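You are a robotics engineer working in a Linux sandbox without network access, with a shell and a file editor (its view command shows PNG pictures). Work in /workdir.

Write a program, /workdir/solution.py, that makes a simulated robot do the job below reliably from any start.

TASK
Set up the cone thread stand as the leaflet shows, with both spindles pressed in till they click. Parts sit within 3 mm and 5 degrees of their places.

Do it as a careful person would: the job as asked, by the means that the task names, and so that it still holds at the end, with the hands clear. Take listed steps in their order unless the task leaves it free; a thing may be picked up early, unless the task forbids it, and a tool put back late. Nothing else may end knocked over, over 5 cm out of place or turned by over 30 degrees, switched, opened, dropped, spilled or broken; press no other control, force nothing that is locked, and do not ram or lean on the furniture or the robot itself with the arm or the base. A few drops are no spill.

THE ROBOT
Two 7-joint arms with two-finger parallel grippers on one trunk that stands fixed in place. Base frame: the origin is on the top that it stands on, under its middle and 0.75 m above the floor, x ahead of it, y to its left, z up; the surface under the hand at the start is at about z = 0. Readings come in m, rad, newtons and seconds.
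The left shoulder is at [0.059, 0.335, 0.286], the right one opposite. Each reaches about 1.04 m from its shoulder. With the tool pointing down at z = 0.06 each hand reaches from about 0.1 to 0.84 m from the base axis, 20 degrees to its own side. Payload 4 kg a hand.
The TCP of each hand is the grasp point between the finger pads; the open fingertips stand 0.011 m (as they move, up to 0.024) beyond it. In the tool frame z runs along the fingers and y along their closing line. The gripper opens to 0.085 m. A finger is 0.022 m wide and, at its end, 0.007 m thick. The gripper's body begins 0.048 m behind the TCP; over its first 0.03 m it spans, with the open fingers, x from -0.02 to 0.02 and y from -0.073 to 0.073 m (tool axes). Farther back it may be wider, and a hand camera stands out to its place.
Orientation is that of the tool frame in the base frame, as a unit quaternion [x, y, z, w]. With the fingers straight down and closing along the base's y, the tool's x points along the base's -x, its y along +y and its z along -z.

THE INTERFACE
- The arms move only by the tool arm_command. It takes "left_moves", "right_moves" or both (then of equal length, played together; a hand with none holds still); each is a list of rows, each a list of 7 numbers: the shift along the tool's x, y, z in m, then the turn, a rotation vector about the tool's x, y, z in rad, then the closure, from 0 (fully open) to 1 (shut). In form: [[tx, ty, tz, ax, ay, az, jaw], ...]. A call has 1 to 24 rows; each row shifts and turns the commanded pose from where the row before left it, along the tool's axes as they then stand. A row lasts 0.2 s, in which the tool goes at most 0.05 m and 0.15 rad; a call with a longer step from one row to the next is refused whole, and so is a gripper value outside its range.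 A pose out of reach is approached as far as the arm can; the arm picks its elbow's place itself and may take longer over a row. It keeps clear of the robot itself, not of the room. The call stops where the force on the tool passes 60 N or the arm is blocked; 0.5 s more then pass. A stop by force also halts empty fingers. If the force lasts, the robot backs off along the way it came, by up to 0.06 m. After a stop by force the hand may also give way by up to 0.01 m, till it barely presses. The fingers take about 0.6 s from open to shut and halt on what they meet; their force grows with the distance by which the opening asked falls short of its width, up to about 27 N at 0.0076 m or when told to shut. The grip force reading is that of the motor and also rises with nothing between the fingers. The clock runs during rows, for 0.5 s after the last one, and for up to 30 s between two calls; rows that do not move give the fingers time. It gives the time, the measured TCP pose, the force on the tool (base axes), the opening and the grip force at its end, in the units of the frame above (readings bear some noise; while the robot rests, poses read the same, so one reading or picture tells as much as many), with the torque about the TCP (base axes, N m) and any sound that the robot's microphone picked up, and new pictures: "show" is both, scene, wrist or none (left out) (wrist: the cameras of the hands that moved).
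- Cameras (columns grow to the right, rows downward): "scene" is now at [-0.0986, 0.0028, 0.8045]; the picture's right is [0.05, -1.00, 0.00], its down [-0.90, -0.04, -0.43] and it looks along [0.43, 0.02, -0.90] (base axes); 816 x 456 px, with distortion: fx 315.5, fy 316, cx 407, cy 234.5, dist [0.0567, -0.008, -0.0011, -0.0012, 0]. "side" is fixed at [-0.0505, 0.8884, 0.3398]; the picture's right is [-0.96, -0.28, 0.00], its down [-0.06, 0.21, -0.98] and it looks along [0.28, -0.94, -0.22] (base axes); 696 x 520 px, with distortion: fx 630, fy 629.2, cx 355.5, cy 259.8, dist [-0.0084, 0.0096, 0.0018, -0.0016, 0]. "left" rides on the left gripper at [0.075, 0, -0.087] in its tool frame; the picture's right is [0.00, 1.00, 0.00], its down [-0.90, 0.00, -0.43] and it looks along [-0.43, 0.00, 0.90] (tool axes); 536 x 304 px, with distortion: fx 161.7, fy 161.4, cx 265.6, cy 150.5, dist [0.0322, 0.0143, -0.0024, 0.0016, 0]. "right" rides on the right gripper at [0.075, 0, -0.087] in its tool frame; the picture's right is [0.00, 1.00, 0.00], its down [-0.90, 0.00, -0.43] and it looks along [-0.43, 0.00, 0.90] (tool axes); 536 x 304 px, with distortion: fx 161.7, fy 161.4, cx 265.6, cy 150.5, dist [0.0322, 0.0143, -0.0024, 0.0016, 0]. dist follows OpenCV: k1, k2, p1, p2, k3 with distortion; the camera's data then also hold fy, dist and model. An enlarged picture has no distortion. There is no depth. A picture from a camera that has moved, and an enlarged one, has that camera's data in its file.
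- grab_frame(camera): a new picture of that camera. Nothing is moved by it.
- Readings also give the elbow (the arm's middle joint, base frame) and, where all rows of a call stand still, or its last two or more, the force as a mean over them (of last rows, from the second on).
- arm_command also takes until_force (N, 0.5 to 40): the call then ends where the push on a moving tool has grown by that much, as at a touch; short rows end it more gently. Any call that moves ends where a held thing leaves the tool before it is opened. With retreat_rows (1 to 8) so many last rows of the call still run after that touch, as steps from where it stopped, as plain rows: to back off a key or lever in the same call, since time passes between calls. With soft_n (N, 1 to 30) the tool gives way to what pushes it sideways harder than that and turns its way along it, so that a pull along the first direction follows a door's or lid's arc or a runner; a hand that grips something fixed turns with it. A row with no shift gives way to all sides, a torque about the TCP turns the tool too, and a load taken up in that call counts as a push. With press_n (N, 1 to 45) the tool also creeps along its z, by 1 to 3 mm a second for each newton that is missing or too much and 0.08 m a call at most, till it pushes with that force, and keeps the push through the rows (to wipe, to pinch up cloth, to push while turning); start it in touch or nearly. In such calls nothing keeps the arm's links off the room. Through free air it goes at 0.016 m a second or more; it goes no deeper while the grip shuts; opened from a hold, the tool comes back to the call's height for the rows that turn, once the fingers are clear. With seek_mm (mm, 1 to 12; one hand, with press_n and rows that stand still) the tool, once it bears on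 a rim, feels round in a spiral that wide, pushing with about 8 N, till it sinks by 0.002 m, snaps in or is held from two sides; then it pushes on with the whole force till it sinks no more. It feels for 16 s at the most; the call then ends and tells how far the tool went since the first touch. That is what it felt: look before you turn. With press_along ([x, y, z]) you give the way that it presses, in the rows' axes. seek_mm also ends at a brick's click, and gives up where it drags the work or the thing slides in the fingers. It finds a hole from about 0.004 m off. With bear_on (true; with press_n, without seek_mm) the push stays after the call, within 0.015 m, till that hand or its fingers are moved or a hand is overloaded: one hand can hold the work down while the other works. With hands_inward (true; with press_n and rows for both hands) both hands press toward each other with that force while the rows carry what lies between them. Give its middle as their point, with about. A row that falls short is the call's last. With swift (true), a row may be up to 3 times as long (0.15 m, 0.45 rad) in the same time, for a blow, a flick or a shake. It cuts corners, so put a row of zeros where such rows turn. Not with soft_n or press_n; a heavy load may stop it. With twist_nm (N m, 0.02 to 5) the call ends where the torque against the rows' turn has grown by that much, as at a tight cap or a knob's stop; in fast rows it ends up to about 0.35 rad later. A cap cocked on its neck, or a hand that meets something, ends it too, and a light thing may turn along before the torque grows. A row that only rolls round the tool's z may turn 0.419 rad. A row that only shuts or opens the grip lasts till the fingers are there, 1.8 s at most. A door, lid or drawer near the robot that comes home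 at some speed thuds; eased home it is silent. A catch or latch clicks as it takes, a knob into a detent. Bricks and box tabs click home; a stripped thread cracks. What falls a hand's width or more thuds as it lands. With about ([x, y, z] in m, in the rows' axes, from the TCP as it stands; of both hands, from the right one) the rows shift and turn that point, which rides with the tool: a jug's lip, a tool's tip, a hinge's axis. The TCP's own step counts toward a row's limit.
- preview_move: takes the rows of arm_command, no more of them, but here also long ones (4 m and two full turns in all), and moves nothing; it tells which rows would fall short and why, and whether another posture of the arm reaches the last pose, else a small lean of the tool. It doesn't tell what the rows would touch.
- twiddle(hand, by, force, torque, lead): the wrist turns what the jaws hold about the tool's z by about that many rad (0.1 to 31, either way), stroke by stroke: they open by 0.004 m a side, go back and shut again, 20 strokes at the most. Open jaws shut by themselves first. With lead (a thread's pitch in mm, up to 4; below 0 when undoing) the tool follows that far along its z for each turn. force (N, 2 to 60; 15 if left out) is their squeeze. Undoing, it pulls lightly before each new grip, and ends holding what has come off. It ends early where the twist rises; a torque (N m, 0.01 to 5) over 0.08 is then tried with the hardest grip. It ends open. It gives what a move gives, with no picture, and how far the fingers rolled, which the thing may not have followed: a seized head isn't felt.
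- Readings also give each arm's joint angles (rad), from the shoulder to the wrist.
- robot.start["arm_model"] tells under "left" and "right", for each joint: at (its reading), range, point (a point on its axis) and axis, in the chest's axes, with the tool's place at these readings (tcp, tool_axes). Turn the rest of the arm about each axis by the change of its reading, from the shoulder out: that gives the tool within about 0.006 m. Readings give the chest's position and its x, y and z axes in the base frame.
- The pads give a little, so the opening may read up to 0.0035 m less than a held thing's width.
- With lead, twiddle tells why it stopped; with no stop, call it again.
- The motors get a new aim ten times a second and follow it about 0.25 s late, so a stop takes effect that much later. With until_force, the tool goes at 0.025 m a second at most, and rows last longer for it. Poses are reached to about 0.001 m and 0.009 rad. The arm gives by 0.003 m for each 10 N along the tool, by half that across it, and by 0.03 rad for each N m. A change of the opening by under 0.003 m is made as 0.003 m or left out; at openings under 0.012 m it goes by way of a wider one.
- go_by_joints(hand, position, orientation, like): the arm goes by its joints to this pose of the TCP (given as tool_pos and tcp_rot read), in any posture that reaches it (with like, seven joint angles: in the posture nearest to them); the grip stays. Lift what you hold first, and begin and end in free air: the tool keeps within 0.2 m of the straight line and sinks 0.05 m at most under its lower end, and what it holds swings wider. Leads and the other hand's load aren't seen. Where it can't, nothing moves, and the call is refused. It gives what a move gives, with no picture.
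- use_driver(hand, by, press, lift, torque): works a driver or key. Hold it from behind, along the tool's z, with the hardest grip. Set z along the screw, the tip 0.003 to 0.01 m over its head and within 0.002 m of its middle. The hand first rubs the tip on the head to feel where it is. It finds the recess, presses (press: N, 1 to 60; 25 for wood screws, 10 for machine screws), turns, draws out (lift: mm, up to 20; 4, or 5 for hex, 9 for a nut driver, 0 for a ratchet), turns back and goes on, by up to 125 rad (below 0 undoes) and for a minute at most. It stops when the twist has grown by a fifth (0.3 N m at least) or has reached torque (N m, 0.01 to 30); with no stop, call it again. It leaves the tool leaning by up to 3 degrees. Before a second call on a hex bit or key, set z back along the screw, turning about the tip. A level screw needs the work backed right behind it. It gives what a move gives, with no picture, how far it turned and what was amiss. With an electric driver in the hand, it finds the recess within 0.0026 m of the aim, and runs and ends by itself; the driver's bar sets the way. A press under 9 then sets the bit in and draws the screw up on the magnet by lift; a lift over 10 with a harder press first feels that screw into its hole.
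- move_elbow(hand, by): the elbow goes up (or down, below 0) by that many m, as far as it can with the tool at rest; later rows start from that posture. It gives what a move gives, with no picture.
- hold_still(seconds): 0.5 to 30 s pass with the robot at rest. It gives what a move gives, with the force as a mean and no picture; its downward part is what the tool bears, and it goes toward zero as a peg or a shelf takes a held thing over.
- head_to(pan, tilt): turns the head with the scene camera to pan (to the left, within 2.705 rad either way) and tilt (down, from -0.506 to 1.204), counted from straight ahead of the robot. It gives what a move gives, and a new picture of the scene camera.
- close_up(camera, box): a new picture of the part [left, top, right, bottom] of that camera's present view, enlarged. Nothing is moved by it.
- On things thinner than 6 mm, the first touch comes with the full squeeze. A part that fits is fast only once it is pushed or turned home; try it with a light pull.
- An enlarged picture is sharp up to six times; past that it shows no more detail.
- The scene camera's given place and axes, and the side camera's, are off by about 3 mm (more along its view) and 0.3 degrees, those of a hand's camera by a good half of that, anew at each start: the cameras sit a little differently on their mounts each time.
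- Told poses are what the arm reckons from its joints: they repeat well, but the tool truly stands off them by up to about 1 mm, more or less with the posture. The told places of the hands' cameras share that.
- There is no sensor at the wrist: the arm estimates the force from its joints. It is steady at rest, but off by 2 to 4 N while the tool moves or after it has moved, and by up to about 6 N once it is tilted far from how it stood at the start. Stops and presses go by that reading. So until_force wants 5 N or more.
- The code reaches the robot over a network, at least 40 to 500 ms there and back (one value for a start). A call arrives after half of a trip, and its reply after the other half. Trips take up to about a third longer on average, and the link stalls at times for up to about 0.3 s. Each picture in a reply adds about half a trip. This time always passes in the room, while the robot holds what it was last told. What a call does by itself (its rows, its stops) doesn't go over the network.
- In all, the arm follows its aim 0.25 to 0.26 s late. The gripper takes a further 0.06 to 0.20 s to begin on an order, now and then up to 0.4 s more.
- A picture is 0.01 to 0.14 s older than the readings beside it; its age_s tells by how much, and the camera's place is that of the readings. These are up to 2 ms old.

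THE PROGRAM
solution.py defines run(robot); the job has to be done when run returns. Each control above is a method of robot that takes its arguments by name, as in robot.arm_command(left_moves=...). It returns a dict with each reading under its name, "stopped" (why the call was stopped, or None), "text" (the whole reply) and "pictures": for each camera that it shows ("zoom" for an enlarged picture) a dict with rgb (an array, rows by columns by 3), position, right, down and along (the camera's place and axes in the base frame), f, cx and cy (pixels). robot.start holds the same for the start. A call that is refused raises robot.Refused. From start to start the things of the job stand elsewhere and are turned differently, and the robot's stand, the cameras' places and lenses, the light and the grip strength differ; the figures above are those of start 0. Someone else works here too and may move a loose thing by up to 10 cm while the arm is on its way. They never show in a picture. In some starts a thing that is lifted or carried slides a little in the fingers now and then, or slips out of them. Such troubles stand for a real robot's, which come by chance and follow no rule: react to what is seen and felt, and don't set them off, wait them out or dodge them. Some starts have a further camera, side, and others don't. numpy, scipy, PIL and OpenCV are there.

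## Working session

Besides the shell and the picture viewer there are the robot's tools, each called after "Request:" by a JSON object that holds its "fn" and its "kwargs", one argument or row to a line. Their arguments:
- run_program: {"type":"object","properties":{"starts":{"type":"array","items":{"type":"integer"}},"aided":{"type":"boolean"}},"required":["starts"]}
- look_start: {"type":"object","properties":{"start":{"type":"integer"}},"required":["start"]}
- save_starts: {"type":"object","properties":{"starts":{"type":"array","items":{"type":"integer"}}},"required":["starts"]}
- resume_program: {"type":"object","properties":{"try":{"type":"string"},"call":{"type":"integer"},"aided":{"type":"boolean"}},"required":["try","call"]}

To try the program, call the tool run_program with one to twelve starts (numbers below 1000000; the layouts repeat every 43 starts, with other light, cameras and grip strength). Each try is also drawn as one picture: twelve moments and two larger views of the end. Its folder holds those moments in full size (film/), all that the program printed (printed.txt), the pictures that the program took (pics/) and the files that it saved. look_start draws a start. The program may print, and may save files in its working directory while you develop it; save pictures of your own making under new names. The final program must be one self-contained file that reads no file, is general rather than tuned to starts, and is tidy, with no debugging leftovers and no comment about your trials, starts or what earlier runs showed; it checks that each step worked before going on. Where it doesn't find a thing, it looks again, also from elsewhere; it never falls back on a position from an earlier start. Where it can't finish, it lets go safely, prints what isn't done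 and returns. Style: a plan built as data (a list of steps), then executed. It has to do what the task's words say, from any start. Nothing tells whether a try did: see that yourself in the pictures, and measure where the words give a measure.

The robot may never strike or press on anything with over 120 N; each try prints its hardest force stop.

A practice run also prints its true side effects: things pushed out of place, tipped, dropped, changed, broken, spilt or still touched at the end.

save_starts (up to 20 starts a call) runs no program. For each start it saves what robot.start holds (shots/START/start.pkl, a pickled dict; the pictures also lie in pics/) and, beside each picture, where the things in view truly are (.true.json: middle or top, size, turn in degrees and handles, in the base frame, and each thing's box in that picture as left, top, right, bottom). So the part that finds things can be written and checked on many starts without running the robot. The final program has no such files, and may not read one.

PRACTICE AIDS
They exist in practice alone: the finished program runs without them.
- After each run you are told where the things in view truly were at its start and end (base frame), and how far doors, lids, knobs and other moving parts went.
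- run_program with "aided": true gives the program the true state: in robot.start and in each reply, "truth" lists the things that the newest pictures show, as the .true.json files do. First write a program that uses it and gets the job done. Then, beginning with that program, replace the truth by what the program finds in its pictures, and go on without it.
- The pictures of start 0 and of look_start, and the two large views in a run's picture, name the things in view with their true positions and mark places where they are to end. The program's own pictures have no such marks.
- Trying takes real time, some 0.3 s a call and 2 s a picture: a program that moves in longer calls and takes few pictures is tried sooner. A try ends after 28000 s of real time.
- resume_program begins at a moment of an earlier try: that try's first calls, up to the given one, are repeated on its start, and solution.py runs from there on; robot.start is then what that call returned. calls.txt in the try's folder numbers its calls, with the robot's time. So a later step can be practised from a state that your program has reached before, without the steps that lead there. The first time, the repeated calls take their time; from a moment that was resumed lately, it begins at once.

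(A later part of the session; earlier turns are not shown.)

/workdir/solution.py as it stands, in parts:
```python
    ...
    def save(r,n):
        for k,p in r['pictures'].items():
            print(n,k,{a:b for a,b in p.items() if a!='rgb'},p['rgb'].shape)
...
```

View /workdir/runs/004_start0/film.png

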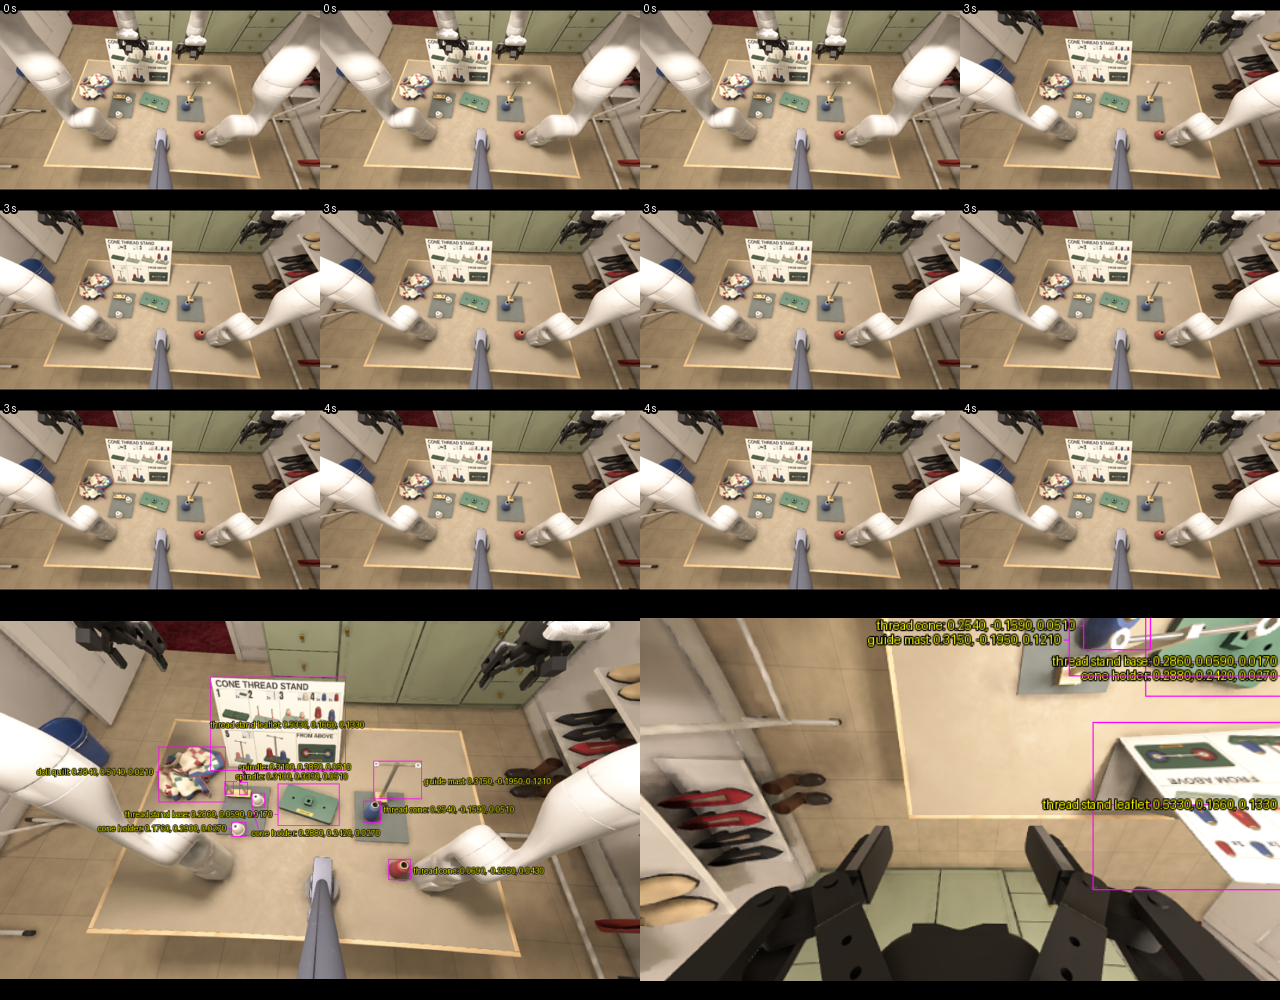

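View /workdir/runs/004_start0/pics/002_zoom.png

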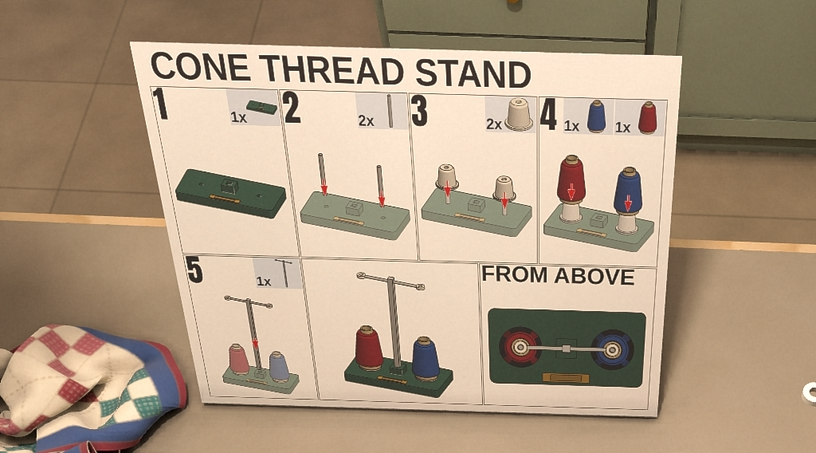

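```bash
cd /workdir; mkdir -p tools; cat > tools/mont.py <<'E'
import sys
from PIL import Image
out=sys.argv[1]; cols=int(sys.argv[2]); fs=sys.argv[3:]
ims=[Image.open(f).convert('RGB') for f in fs]
w=max(i.width for i in ims);h=max(i.height for i in ims)
rows=(len(ims)+cols-1)//cols
m=Image.new('RGB',(w*cols,h*rows))
for k,i in enumerate(ims): m.paste(i,((k%cols)*w,(k//cols)*h))
m.save(out)
E
P=runs/004_start0/pics; python3 tools/mont.py /tmp/m1.png 2 $P/00{3,4,5,6}_zoom.png;  python3 tools/mont.py /tmp/m2.png 2 $P/00{7,8,9}_zoom.png; python3 tools/mont.py /tmp/m3.png 2 $P/01{0,1,2,3}_zoom.png
```

```text
(no output)
```

View /tmp/m1.png

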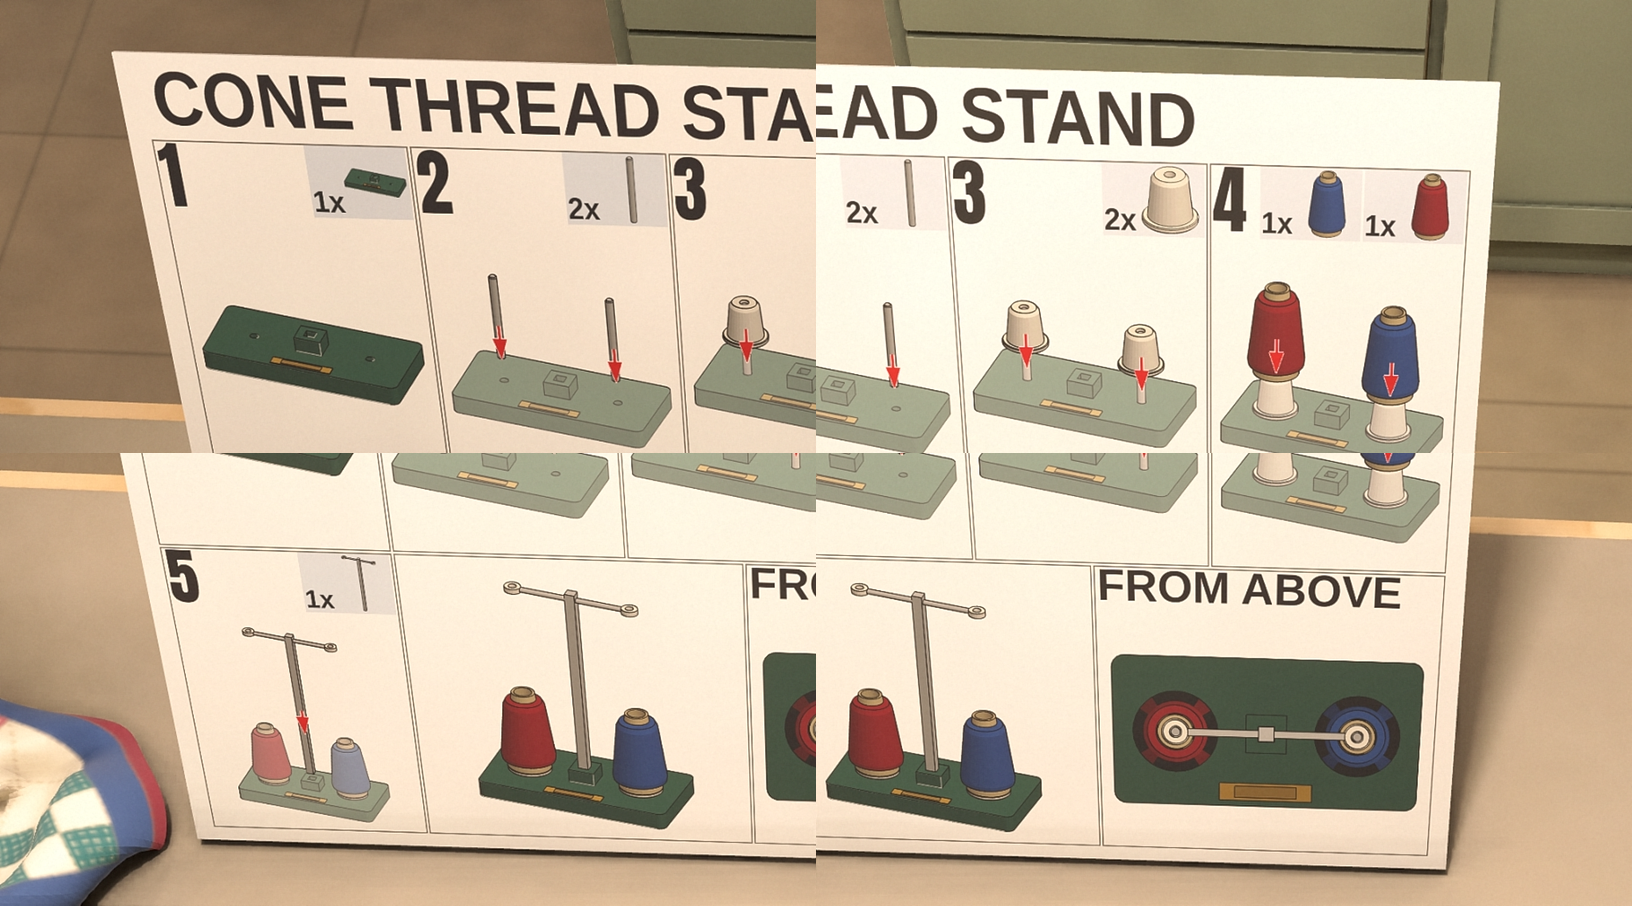

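View /tmp/m2.png

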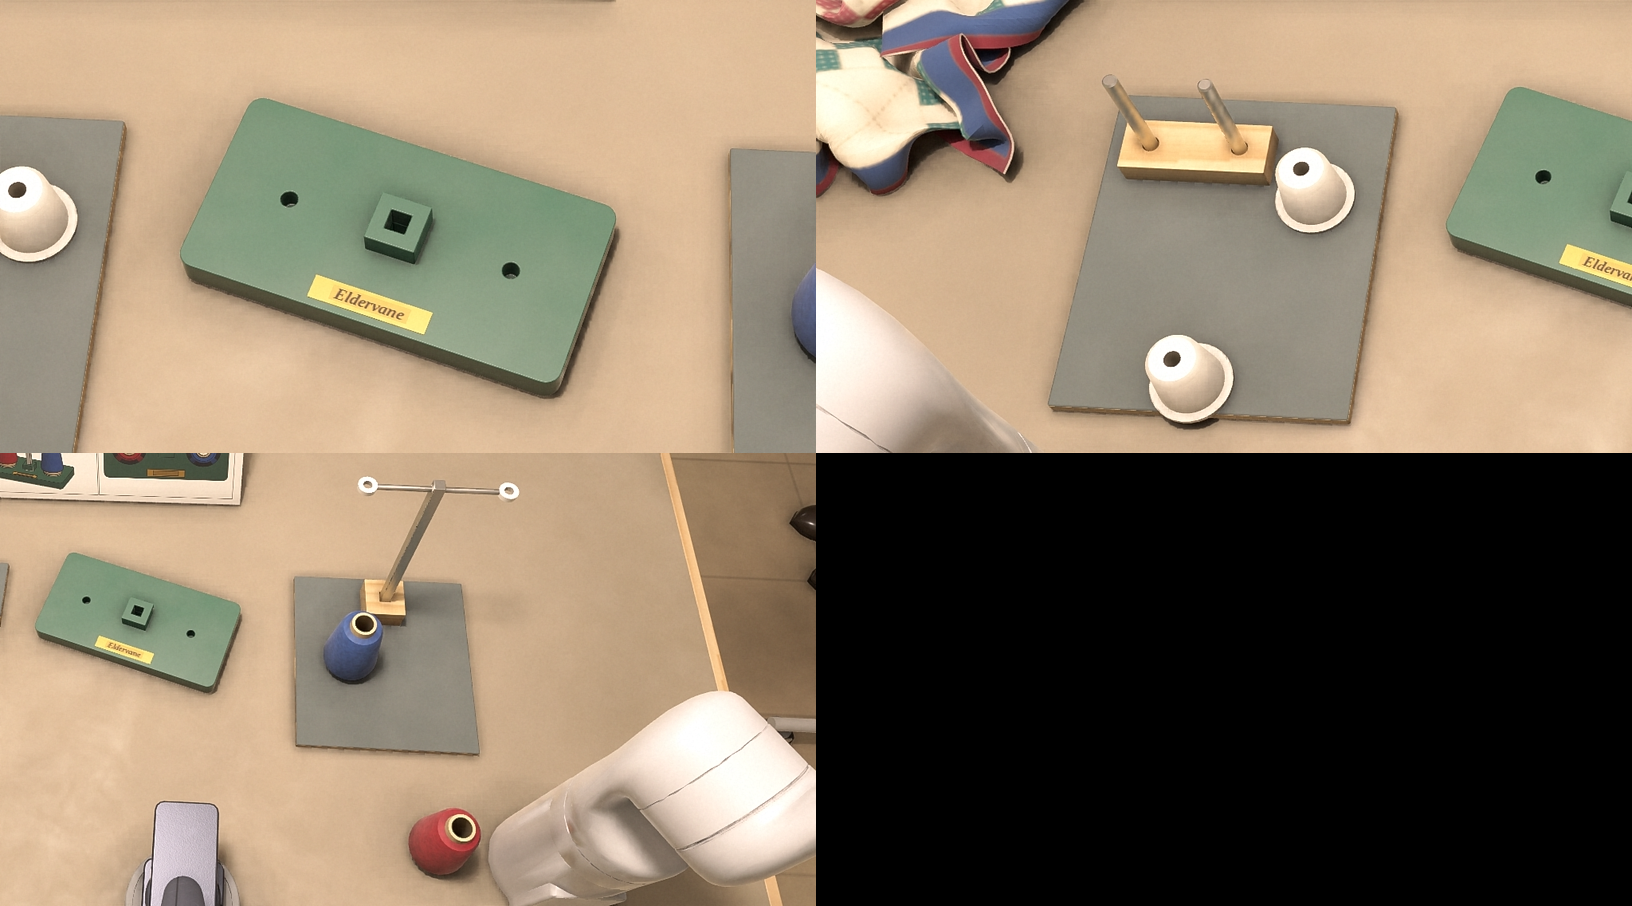

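View /tmp/m3.png

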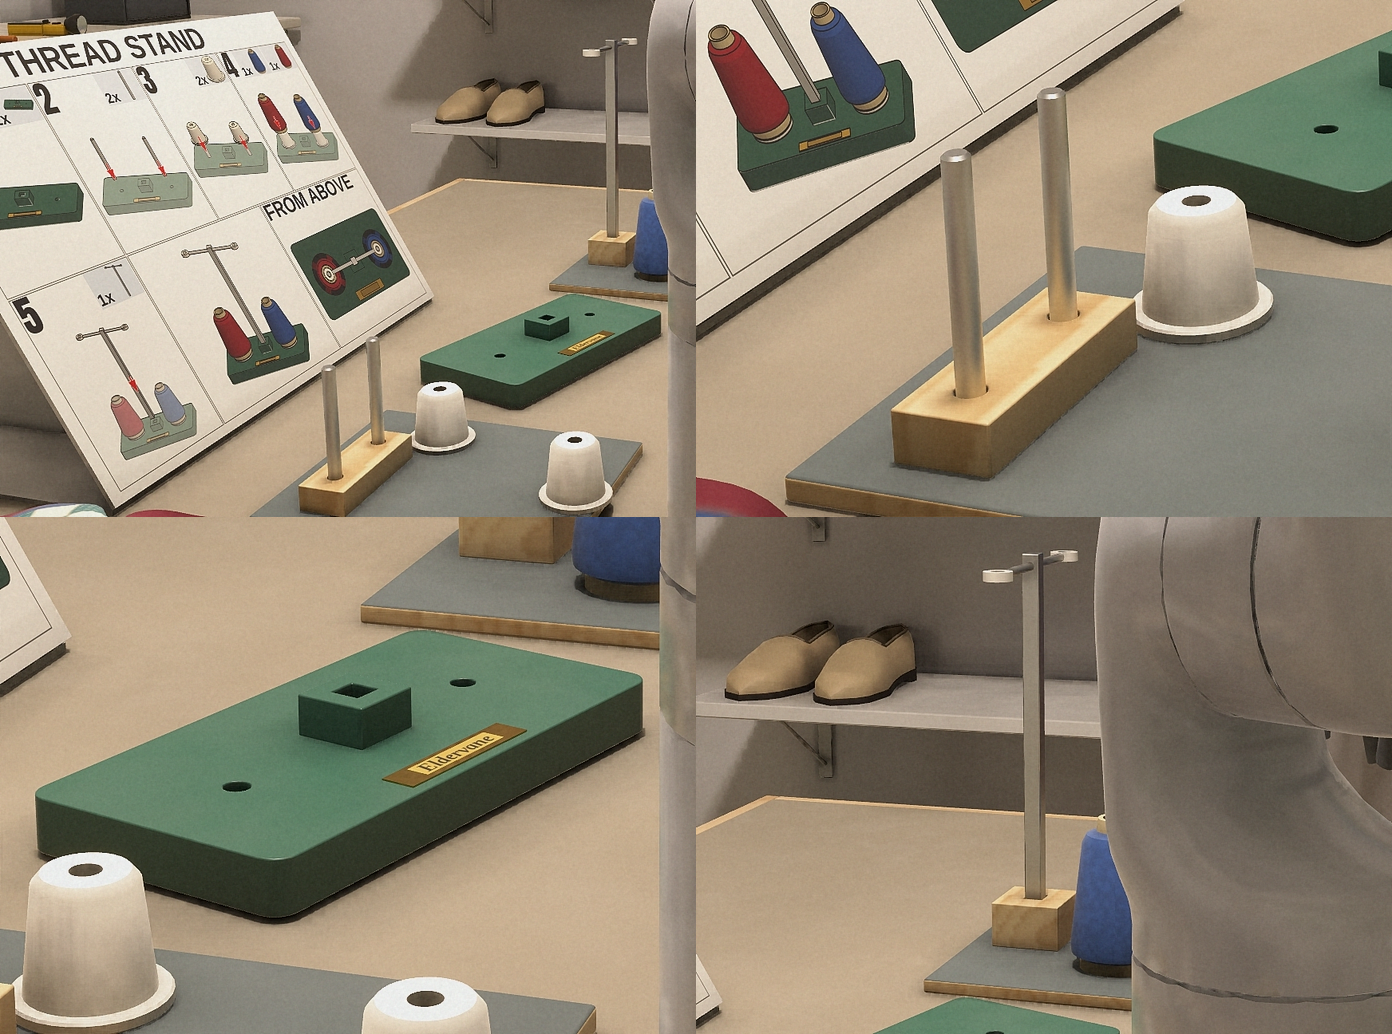

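```bash
cd /workdir; cat > /tmp/b.py <<'E'
import json,pickle,numpy as np,cv2
from PIL import Image,ImageDraw
def proj(p,P):
    R=np.array([p['right'],p['down'],p['along']]);q=(np.array(P)-p['position'])@R.T
    x=q[...,0]/q[...,2];y=q[...,1]/q[...,2]
    k1,k2,p1,p2,k3=p.get('dist',[0]*5);r2=x*x+y*y;d=1+k1*r2+k2*r2*r2
    return np.stack([p['f']*(x*d+2*p1*x*y+p2*(r2+2*x*x))+p['cx'],p.get('fy',p['f'])*(y*d+p1*(r2+2*y*y)+2*p2*x*y)+p['cy']],-1)
tiles=[]
for s in range(43):
    st=pickle.load(open(f'shots/{s}/start.pkl','rb'));p=st['pictures']['scene']
    d=json.load(open(f'shots/{s}/pics/000_scene.true.json'))
    B=np.array([t['box'] for t in d['things'] if 'quilt' not in t['name']])
    l,t,r,b=B[:,0].min(),B[:,1].min(),B[:,2].max(),B[:,3].max()
    cx,cy=(l+r)/2,(t+b)/2;w=max(r-l,(b-t)*4/3)/2+8
    im=Image.fromarray(p['rgb']).crop((int(cx-w),int(cy-w*.75),int(cx+w),int(cy+w*.75))).resize((520,390),Image.LANCZOS)
    ImageDraw.Draw(im).text((4,4),str(s),fill=(255,255,0),font_size=24)
    tiles.append(im)
    print(s,p['position'],p['f'],p['rgb'].shape,st['head pan, tilt'],st['left_tool_pos'],st['right_tool_pos'],st['pictures']['left']['f'],st['pictures']['left']['rgb'].shape,st['pictures']['side']['position'])
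for k in range(0,43,12):
    m=Image.new('RGB',(520*4,390*3))
    for i,im in enumerate(tiles[k:k+12]): m.paste(im,((i%4)*520,(i//4)*390))
    m.save(f'/tmp/all{k//12}.png')
E
python3 /tmp/b.py
```

```text
0 [-0.0986  0.0028  0.8045] 315.5 (456, 816, 3) [0.045, 1.124] [0.431, 0.1607, 0.3064] [0.4419, -0.1287, 0.2806] 161.7 (304, 536, 3) [-0.0505  0.8884  0.3398]
1 [-0.0983 -0.0217  0.8082] 336.5 (456, 816, 3) [-0.339, 1.066] [0.4458, 0.11, 0.3092] [0.4739, -0.2664, 0.3098] 161.7 (304, 536, 3) [ 0.2943 -0.8022  0.5321]
2 [-0.0945 -0.0063  0.8085] 317.8 (456, 816, 3) [-0.096, 1.059] [0.4339, 0.1527, 0.2836] [0.378, -0.2618, 0.3343] 161.7 (304, 536, 3) [0.4184 1.0768 0.6641]
3 [-0.0941 -0.0024  0.8086] 346.8 (456, 816, 3) [-0.037, 1.059] [0.4518, 0.087, 0.2851] [0.475, -0.2642, 0.2711] 161.7 (304, 536, 3) [ 0.0511 -0.8806  0.3521]
4 [-0.1019 -0.0124  0.8028] 356.1 (456, 816, 3) [-0.209, 1.152] [0.4328, 0.1547, 0.3278] [0.4867, -0.2416, 0.3074] 161.7 (304, 536, 3) [ 0.0056 -0.7896  0.4084]
5 [-0.0967 -0.0082  0.8067] 280.1 (456, 816, 3) [-0.127, 1.089] [0.4456, 0.1126, 0.2921] [0.4768, -0.2614, 0.3156] 161.7 (304, 536, 3) [-0.3749 -0.6069  0.325 ]
6 [-0.1028 -0.0298  0.8073] 358.7 (456, 816, 3) [-0.48, 1.08] [0.5418, -0.0408, 0.3037] [0.4966, -0.5522, 0.2731] 161.7 (304, 536, 3) [0.6561 0.4725 0.4874]
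7 [-0.0956  0.0044  0.8074] 333.2 (456, 816, 3) [0.068, 1.079] [0.4431, 0.3151, 0.2906] [0.439, -0.1385, 0.3281] 161.7 (304, 536, 3) [0.4859 0.8112 0.406 ]
8 [-0.095  -0.0181  0.8103] 318.2 (456, 816, 3) [-0.272, 1.033] [0.5152, 0.1714, 0.258] [0.4837, -0.2482, 0.2479] 161.7 (304, 536, 3) [ 0.1426 -0.7999  0.4835]
9 [-0.0986  0.0086  0.805 ] 304.1 (456, 816, 3) [0.138, 1.115] [0.4417, 0.128, 0.2843] [0.4127, -0.2024, 0.3468] 161.7 (304, 536, 3) [ 0.0023 -0.8399  0.3409]
10 [-0.1039 -0.0221  0.8035] 298.6 (456, 816, 3) [-0.375, 1.14] [0.5395, 0.0664, 0.3367] [0.4952, -0.3632, 0.2865] 161.7 (304, 536, 3) [ 0.2225 -1.2331  0.5245]Traceback (most recent call last):
  File "/tmp/b.py", line 12, in <module>
    B=np.array([t['box'] for t in d['things'] if 'quilt' not in t['name']])
                ~^^^^^^^
KeyError: 'box'
```

View /tmp/all0.png

```text
The path /tmp/all0.png does not exist. Please provide a valid path.
```

View /tmp/all2.png

```text
The path /tmp/all2.png does not exist. Please provide a valid path.
```

```bash
cd /workdir; sed -i "s/if 'quilt' not in t\['name'\]\]/if 'quilt' not in t['name'] and 'box' in t]/" /tmp/b.py; python3 /tmp/b.py | tail -32 | cut -c1-120
```

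```text
11 [-0.1135 -0.0391  0.8039] 344.0 (456, 816, 3) [-0.7, 1.134] [0.5425, -0.029, 0.2958] [0.4216, -0.4845, 0.3122] 161.7 
12 [-0.096  -0.0247  0.8114] 374.7 (456, 816, 3) [-0.368, 1.018] [0.374, -0.0408, 0.3495] [0.4379, -0.4845, 0.3127] 161.
13 [-0.097  -0.0082  0.8064] 296.2 (456, 816, 3) [-0.129, 1.094] [0.4418, 0.126, 0.3202] [0.4566, -0.2948, 0.3106] 161.7
14 [-0.094  -0.0114  0.8097] 272.3 (456, 816, 3) [-0.171, 1.042] [0.4393, 0.1362, 0.2753] [0.4702, -0.2716, 0.327] 161.7
15 [-0.1084 -0.0505  0.8155] 301.7 (456, 816, 3) [-0.775, 0.958] [0.3758, -0.0166, 0.2467] [0.427, -0.442, 0.3215] 161.7
16 [-0.1054 -0.0455  0.8142] 346.0 (456, 816, 3) [-0.693, 0.977] [0.5363, -0.0866, 0.2668] [0.4069, -0.5839, 0.2997] 161
17 [-0.091  -0.0192  0.8148] 313.6 (456, 816, 3) [-0.272, 0.969] [0.4509, -0.0904, 0.2938] [0.4132, -0.6284, 0.3131] 161
18 [-0.0952 -0.0056  0.8077] 295.3 (456, 816, 3) [-0.086, 1.072] [0.4343, 0.1511, 0.2973] [0.4889, -0.2372, 0.3044] 161.
19 [-9.720e-02 -5.000e-04  8.057e-01] 371.2 (456, 816, 3) [-0.009, 1.105] [0.445, 0.1154, 0.3127] [0.4596, -0.2904, 0.32
20 [-0.1033  0.0098  0.8013] 317.8 (456, 816, 3) [0.171, 1.178] [0.472, 0.585, 0.2449] [0.3733, 0.0461, 0.3515] 161.7 (3
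21 [-0.1045 -0.0086  0.8002] 377.9 (456, 816, 3) [-0.154, 1.197] [0.4294, 0.1641, 0.3224] [0.4346, -0.1519, 0.3524] 161.
22 [-0.0916 -0.0237  0.8158] 288.8 (456, 816, 3) [-0.335, 0.955] [0.4375, 0.141, 0.2797] [0.443, -0.315, 0.2567] 161.7 (
23 [-0.1003 -0.0319  0.8104] 275.6 (456, 816, 3) [-0.49, 1.031] [0.5383, -0.0747, 0.3077] [0.4817, -0.5697, 0.3056] 161.
24 [-0.0854 -0.011   0.8198] 320.0 (456, 816, 3) [-0.147, 0.901] [0.5432, -0.025, 0.296] [0.4385, -0.5814, 0.2442] 161.7
25 [-0.0936 -0.0127  0.8104] 376.4 (456, 816, 3) [-0.19, 1.033] [0.5374, 0.0813, 0.3165] [0.491, -0.303, 0.264] 161.7 (3
26 [-0.0991  0.0152  0.8056] 319.3 (456, 816, 3) [0.244, 1.107] [0.4562, 0.0605, 0.2825] [0.4558, -0.2956, 0.2725] 161.7
27 [-0.1095 -0.0544  0.8181] 281.7 (456, 816, 3) [-0.824, 0.923] [0.5424, -0.0318, 0.3141] [0.3713, -0.5053, 0.3256] 161
28 [-0.0951 -0.0094  0.8083] 338.3 (456, 816, 3) [-0.143, 1.063] [0.4225, 0.1809, 0.264] [0.4927, -0.2305, 0.3181] 161.7
29 [-0.0979 -0.0206  0.8082] 300.8 (456, 816, 3) [-0.321, 1.065] [0.3681, 0.0773, 0.3227] [0.4571, -0.2946, 0.3171] 161.
30 [-0.1    -0.0216  0.8066] 288.1 (456, 816, 3) [-0.346, 1.091] [0.376, -0.0136, 0.2735] [0.469, -0.5883, 0.2561] 161.7
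31 [-0.0989  0.0028  0.8042] 332.7 (456, 816, 3) [0.045, 1.129] [0.4641, 0.2829, 0.3461] [0.4439, -0.12, 0.2734] 161.7 (
32 [-0.0988 -0.0285  0.8102] 350.2 (456, 816, 3) [-0.436, 1.035] [0.4522, -0.085, 0.3021] [0.3573, -0.5417, 0.2555] 161.
33 [-9.490e-02  5.000e-04  8.078e-01] 380.5 (456, 816, 3) [0.009, 1.072] [0.3668, 0.0813, 0.329] [0.4801, -0.2549, 0.320
34 [-9.840e-02 -2.000e-04  8.046e-01] 364.7 (456, 816, 3) [-0.003, 1.122] [0.4896, 0.2365, 0.2691] [0.4303, -0.1623, 0.2
35 [-9.770e-02 -7.000e-04  8.052e-01] 277.2 (456, 816, 3) [-0.01, 1.112] [0.3658, 0.0885, 0.3432] [0.5106, -0.2735, 0.30
36 [-0.1048  0.0174  0.8015] 317.9 (456, 816, 3) [0.305, 1.175] [0.4211, 0.3434, 0.3238] [0.4492, -0.0973, 0.2647] 161.7
37 [-0.0961  0.0043  0.8068] 309.8 (456, 816, 3) [0.066, 1.086] [0.4528, 0.3009, 0.2888] [0.4442, -0.1214, 0.3322] 161.7
38 [-0.1051  0.0109  0.8   ] 356.4 (456, 816, 3) [0.195, 1.201] [0.5174, 0.402, 0.2476] [0.3763, -0.0128, 0.2469] 161.7 
39 [-0.1087 -0.0223  0.8   ] 276.2 (456, 816, 3) [-0.41, 1.201] [0.537, 0.0848, 0.2848] [0.4605, -0.3925, 0.3285] 161.7 
40 [-0.1033  0.0036  0.8006] 359.8 (456, 816, 3) [0.063, 1.189] [0.3673, 0.08, 0.3386] [0.4453, -0.3119, 0.2504] 161.7 (
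41 [-0.1042  0.0032  0.8   ] 288.4 (456, 816, 3) [0.056, 1.201] [0.5118, 0.3542, 0.2525] [0.369, -0.0765, 0.3217] 161.7 
42 [-0.0962 -0.0038  0.8067] 295.9 (456, 816, 3) [-0.058, 1.089] [0.4397, 0.133, 0.2706] [0.4519, -0.3029, 0.3216] 161.7
```

View /tmp/all0.png

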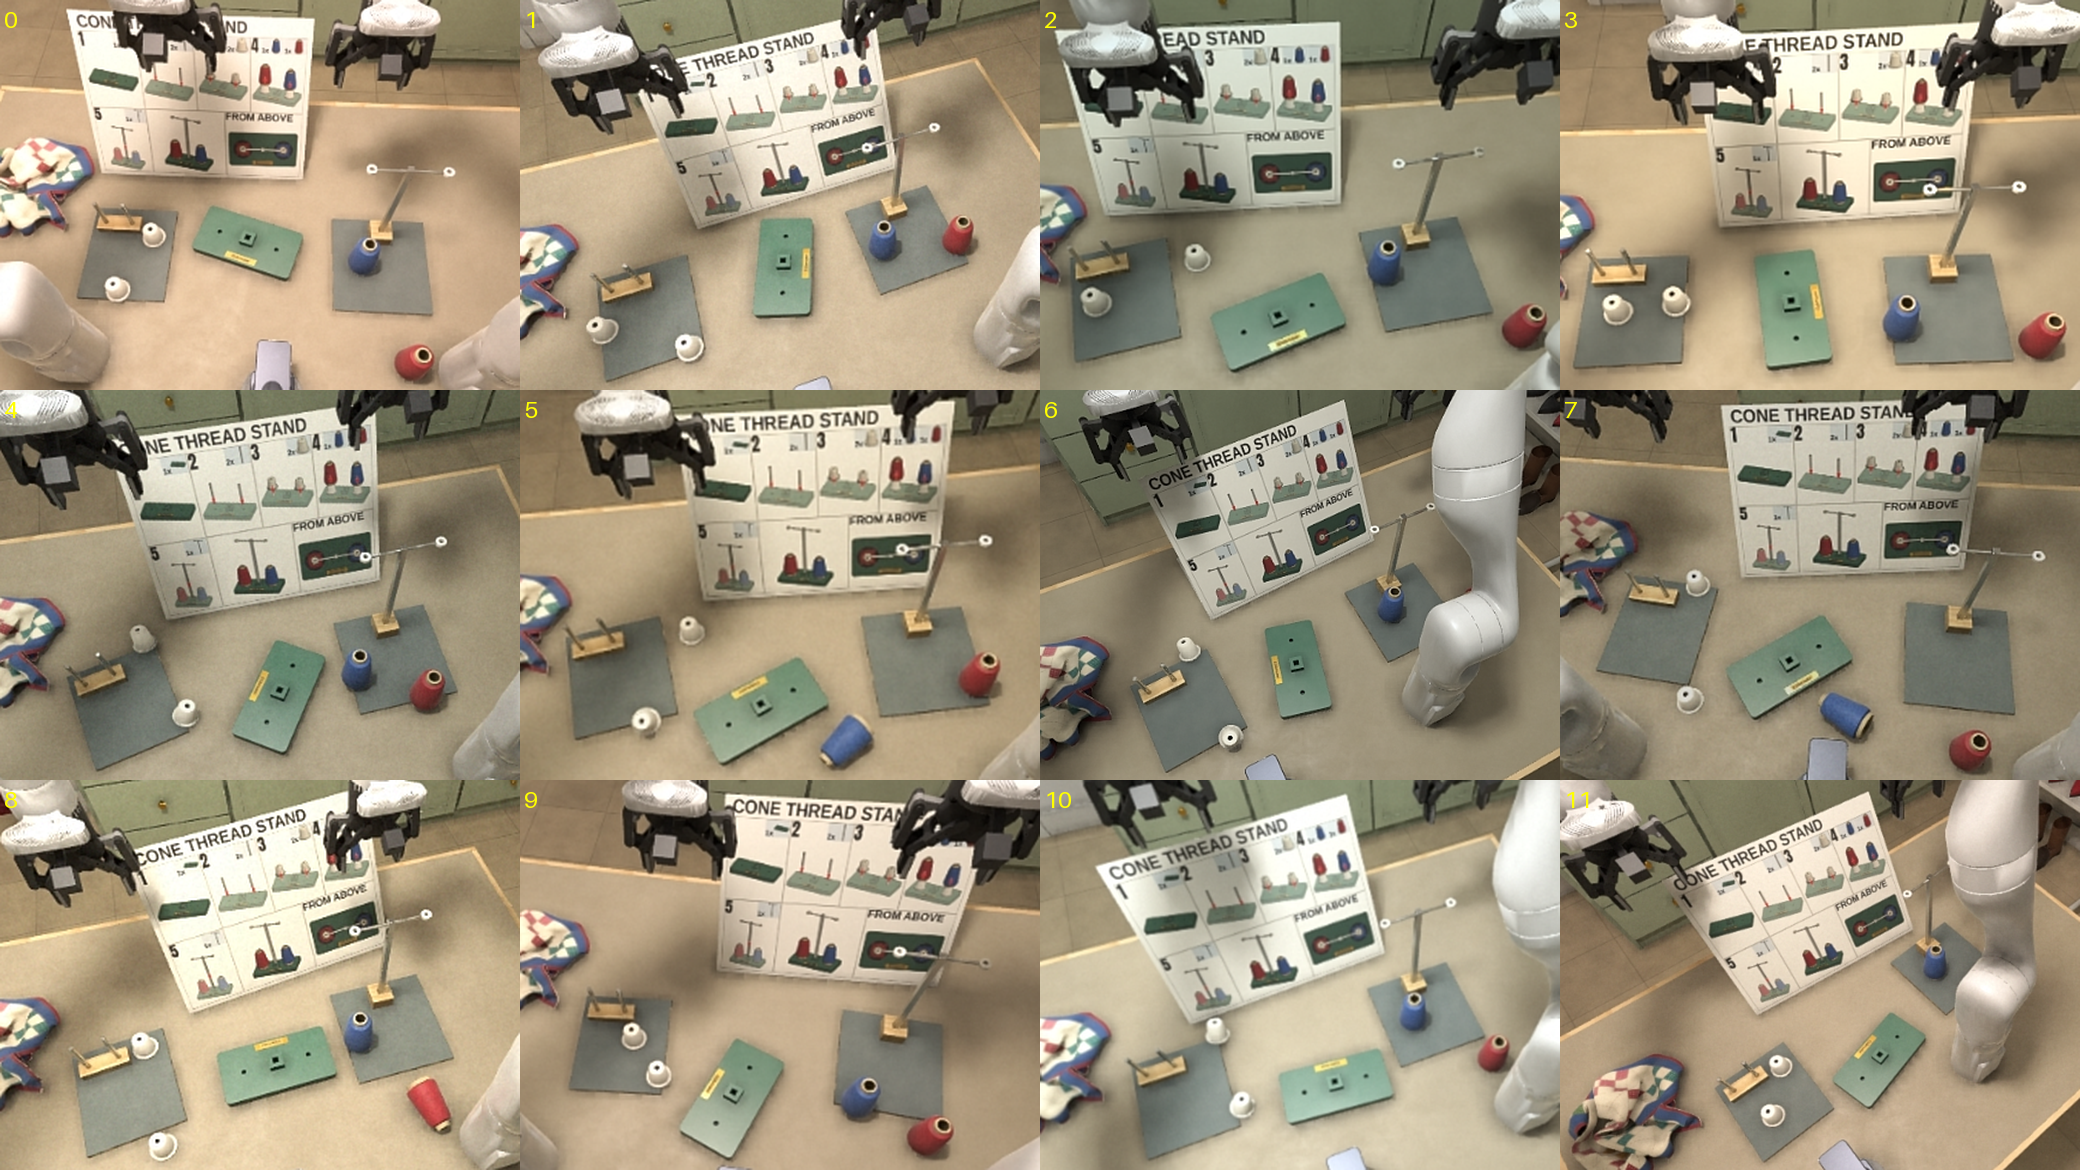

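View /tmp/all2.png

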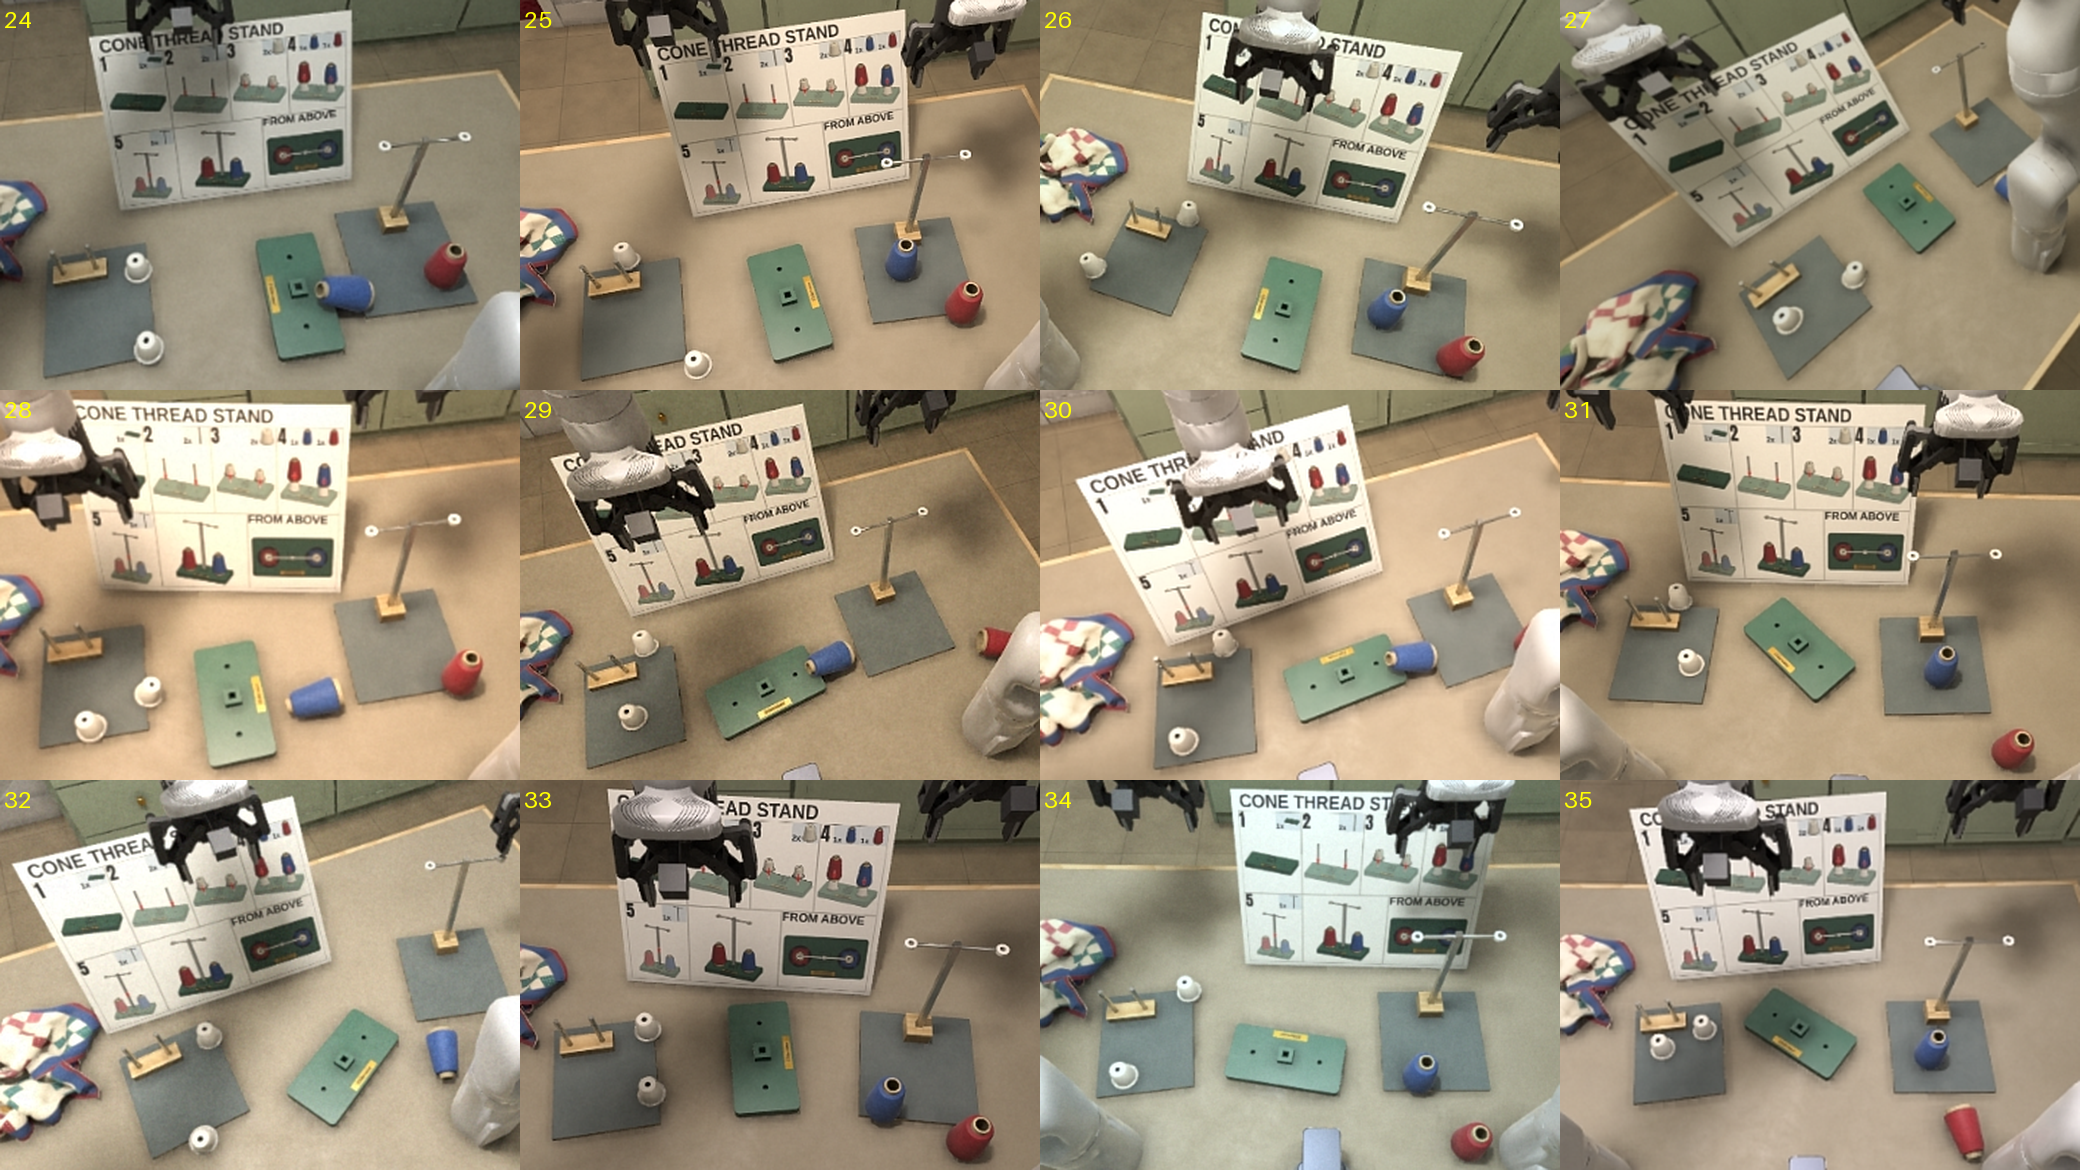

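```bash
cd /workdir
cat > exp_lib.py <<'E'
import numpy as np, pickle
from scipy.spatial.transform import Rotation as Rot
CAM_P=np.array([0.075,0,-0.087]); CAM_R=np.array([[0,1,0],[-0.9015,0,-0.4327],[-0.4327,0,0.9015]]).T
def unit(v): v=np.asarray(v,float); return v/np.linalg.norm(v)
def proj(p,P):
    R=np.array([p['right'],p['down'],p['along']]);q=(np.array(P)-p['position'])@R.T
    x=q[...,0]/q[...,2];y=q[...,1]/q[...,2]
    k1,k2,p1,p2,k3=p.get('dist',[0]*5);r2=x*x+y*y;d=1+k1*r2+k2*r2*r2
    return np.stack([p['f']*(x*d+2*p1*x*y+p2*(r2+2*x*x))+p['cx'],p.get('fy',p['f'])*(y*d+p1*(r2+2*y*y)+2*p2*x*y)+p['cy']],-1)
def down(yaw,tilt=0):
    # tool x (camera side) points to azimuth yaw; tilt>0 leans the hand body toward the camera side
    x=np.array([np.cos(yaw),np.sin(yaw),0]);z=np.array([0,0,-1.])
    R=np.array([x,np.cross(z,x),z]).T
    return R@Rot.from_rotvec([0,-tilt,0]).as_matrix()
class Bot:
    def __init__(s,robot):
        s.r=robot; s.last=robot.start; s.jaw={'left':0,'right':0}; s.pics=dict(robot.start['pictures']); s.log=[]
    def pose(s,h): return np.array(s.last[h+'_tool_pos']),Rot.from_quat(s.last[h+'_tcp_rot']).as_matrix()
    def cmd(s,h,rows,tag='',**kw):
        s.last=s.r.arm_command(**{h+'_moves':[list(map(float,r)) for r in rows]},**kw); s.pics.update(s.last.get('pictures') or {})
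        L=s.last; extra=[l for l in L['text'].split('\n') if not l.startswith(('left_','right_','chest','head pan','t:','left joints','right joints'))]
        print(tag,h,L['t'],L[h+'_tool_pos'],L[h+'_tcp_rot'],'F',L[h+'_wrist_force'],'w',L[h+'_grip_width'],L[h+'_gripper_force'],L['stopped'],[e[:300] for e in extra if 'truth' not in e])
        return L
    def go(s,h,p,R=None,step=0.04,tag='',**kw):
        p0,R0=s.pose(h); R=R0 if R is None else R; p=np.array(p,float)
        w=Rot.from_matrix(R0.T@R).as_rotvec()
        n=max(1,int(np.ceil(max(np.linalg.norm(p-p0)/step,np.linalg.norm(w)/0.14))))
        rows=[[*((R0@Rot.from_rotvec(w*i/n).as_matrix()).T@(p-p0)/n),*(w/n),s.jaw[h]] for i in range(n)]
        for i in range(0,n,24): L=s.cmd(h,rows[i:i+24],tag=tag,**kw)
        return L
    def grip(s,h,width):
        s.jaw[h]=float(np.clip(1-width/0.085,0,1)); return s.cmd(h,[[0]*6+[s.jaw[h]]],tag='grip')
    def zoom(s,cam,P,half,tag=''):
        if cam in('left','right'):
            p,R=s.pose(cam); c=dict(s.pics[cam]); A=R@CAM_R; c.update(position=p+R@CAM_P,right=A[:,0],down=A[:,1],along=A[:,2])
        else: c=s.pics[cam]
        u=proj(c,P); r=c['f']*half/((np.array(P)-c['position'])@c['along']); H,W=c['rgb'].shape[:2]
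        rx=r*W/H
        box=[max(0,u[0]-rx),max(0,u[1]-r),min(W,u[0]+rx),min(H,u[1]+r)]
        o=s.r.close_up(camera=cam,box=[int(round(b)) for b in box]); z=o['pictures']['zoom']
        print('zoom',len(s.log),tag,cam,np.round(box),z['f'])
        s.log.append(dict(z,tag=tag,cam=cam,pose={h:s.pose(h) for h in('left','right')},w={h:s.last[h+'_grip_width'] for h in('left','right')}))
        return z
    def save(s): pickle.dump(s.log,open('log.pkl','wb'))
E
cat > exp1.py <<'E'
def run(robot):
    b=Bot(robot)
    try: go(b,robot)
    finally: b.save()
def go(b,robot):
    L,Rr='left','right'
    b.go(Rr,[0.40,-0.35,0.35])
    base=np.array([0.286,0.059,0.02])
    for yaw in (np.pi,np.pi/2,np.pi*1.4):
        b.go(L,[0.286,0.059,0.14],down(yaw)); b.zoom(L,base,0.075,'base'); b.zoom(L,base,0.03,'boss')
    b.go(L,[0.286,0.059,0.2],down(np.pi))
    for yaw in (np.pi,np.pi/2):
        b.go(L,[0.30,0.27,0.15],down(yaw)); b.zoom(L,[0.288,0.242,0.027],0.033,'holder'); b.zoom(L,[0.31,0.31,0.05],0.055,'spindles')
    b.go(L,[0.30,0.27,0.16],down(np.pi))
    # spindle
    b.grip(L,0.03)
    b.go(L,[0.31,0.285,0.14],down(np.pi/2))
    b.go(L,[0.31,0.285,0.095],step=0.02)
    b.go(L,[0.31,0.285,0.095]); b.zoom(L,[0.31,0.285,0.07],0.05,'pre')
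    b.grip(L,0)
    b.go(L,[0.31,0.285,0.14],step=0.02)
    b.zoom(L,[0.31,0.285,0.11],0.05,'held')
    a=np.radians(-107); ax=np.array([np.cos(a),np.sin(a),0])
    H=base-0.059*ax
    b.go(L,[H[0],H[1],0.12]);b.go(L,[H[0],H[1],0.115])
    b.zoom(L,H,0.03,'hover'); b.zoom('scene',H,0.035,'hover'); b.zoom('side',H+[0,0,0.04],0.06,'hover')
    b.cmd(L,[[0,0,0.004,0,0,0,1]]*8,until_force=6,tag='down')
    b.cmd(L,[[0,0,0,0,0,0,1]]*5,press_n=20,seek_mm=4,tag='seek')
    b.zoom(L,H,0.03,'in');b.zoom('side',H+[0,0,0.04],0.06,'in')
    b.grip(L,0.03)
    b.go(L,b.pose(L)[0]+[0,0,0.05])
    b.grip(L,0)
    b.cmd(L,[[0,0,0.004,0,0,0,1]]*12,until_force=6,tag='down')
    b.cmd(L,[[0,0,0.002,0,0,0,1]]*10,until_force=35,tag='press')
    b.go(L,b.pose(L)[0]+[0,0,0.05])
    b.zoom('side',H+[0,0,0.04],0.06,'done')
E
cat exp_lib.py exp1.py > solution.py
```

```text
(no output)
```

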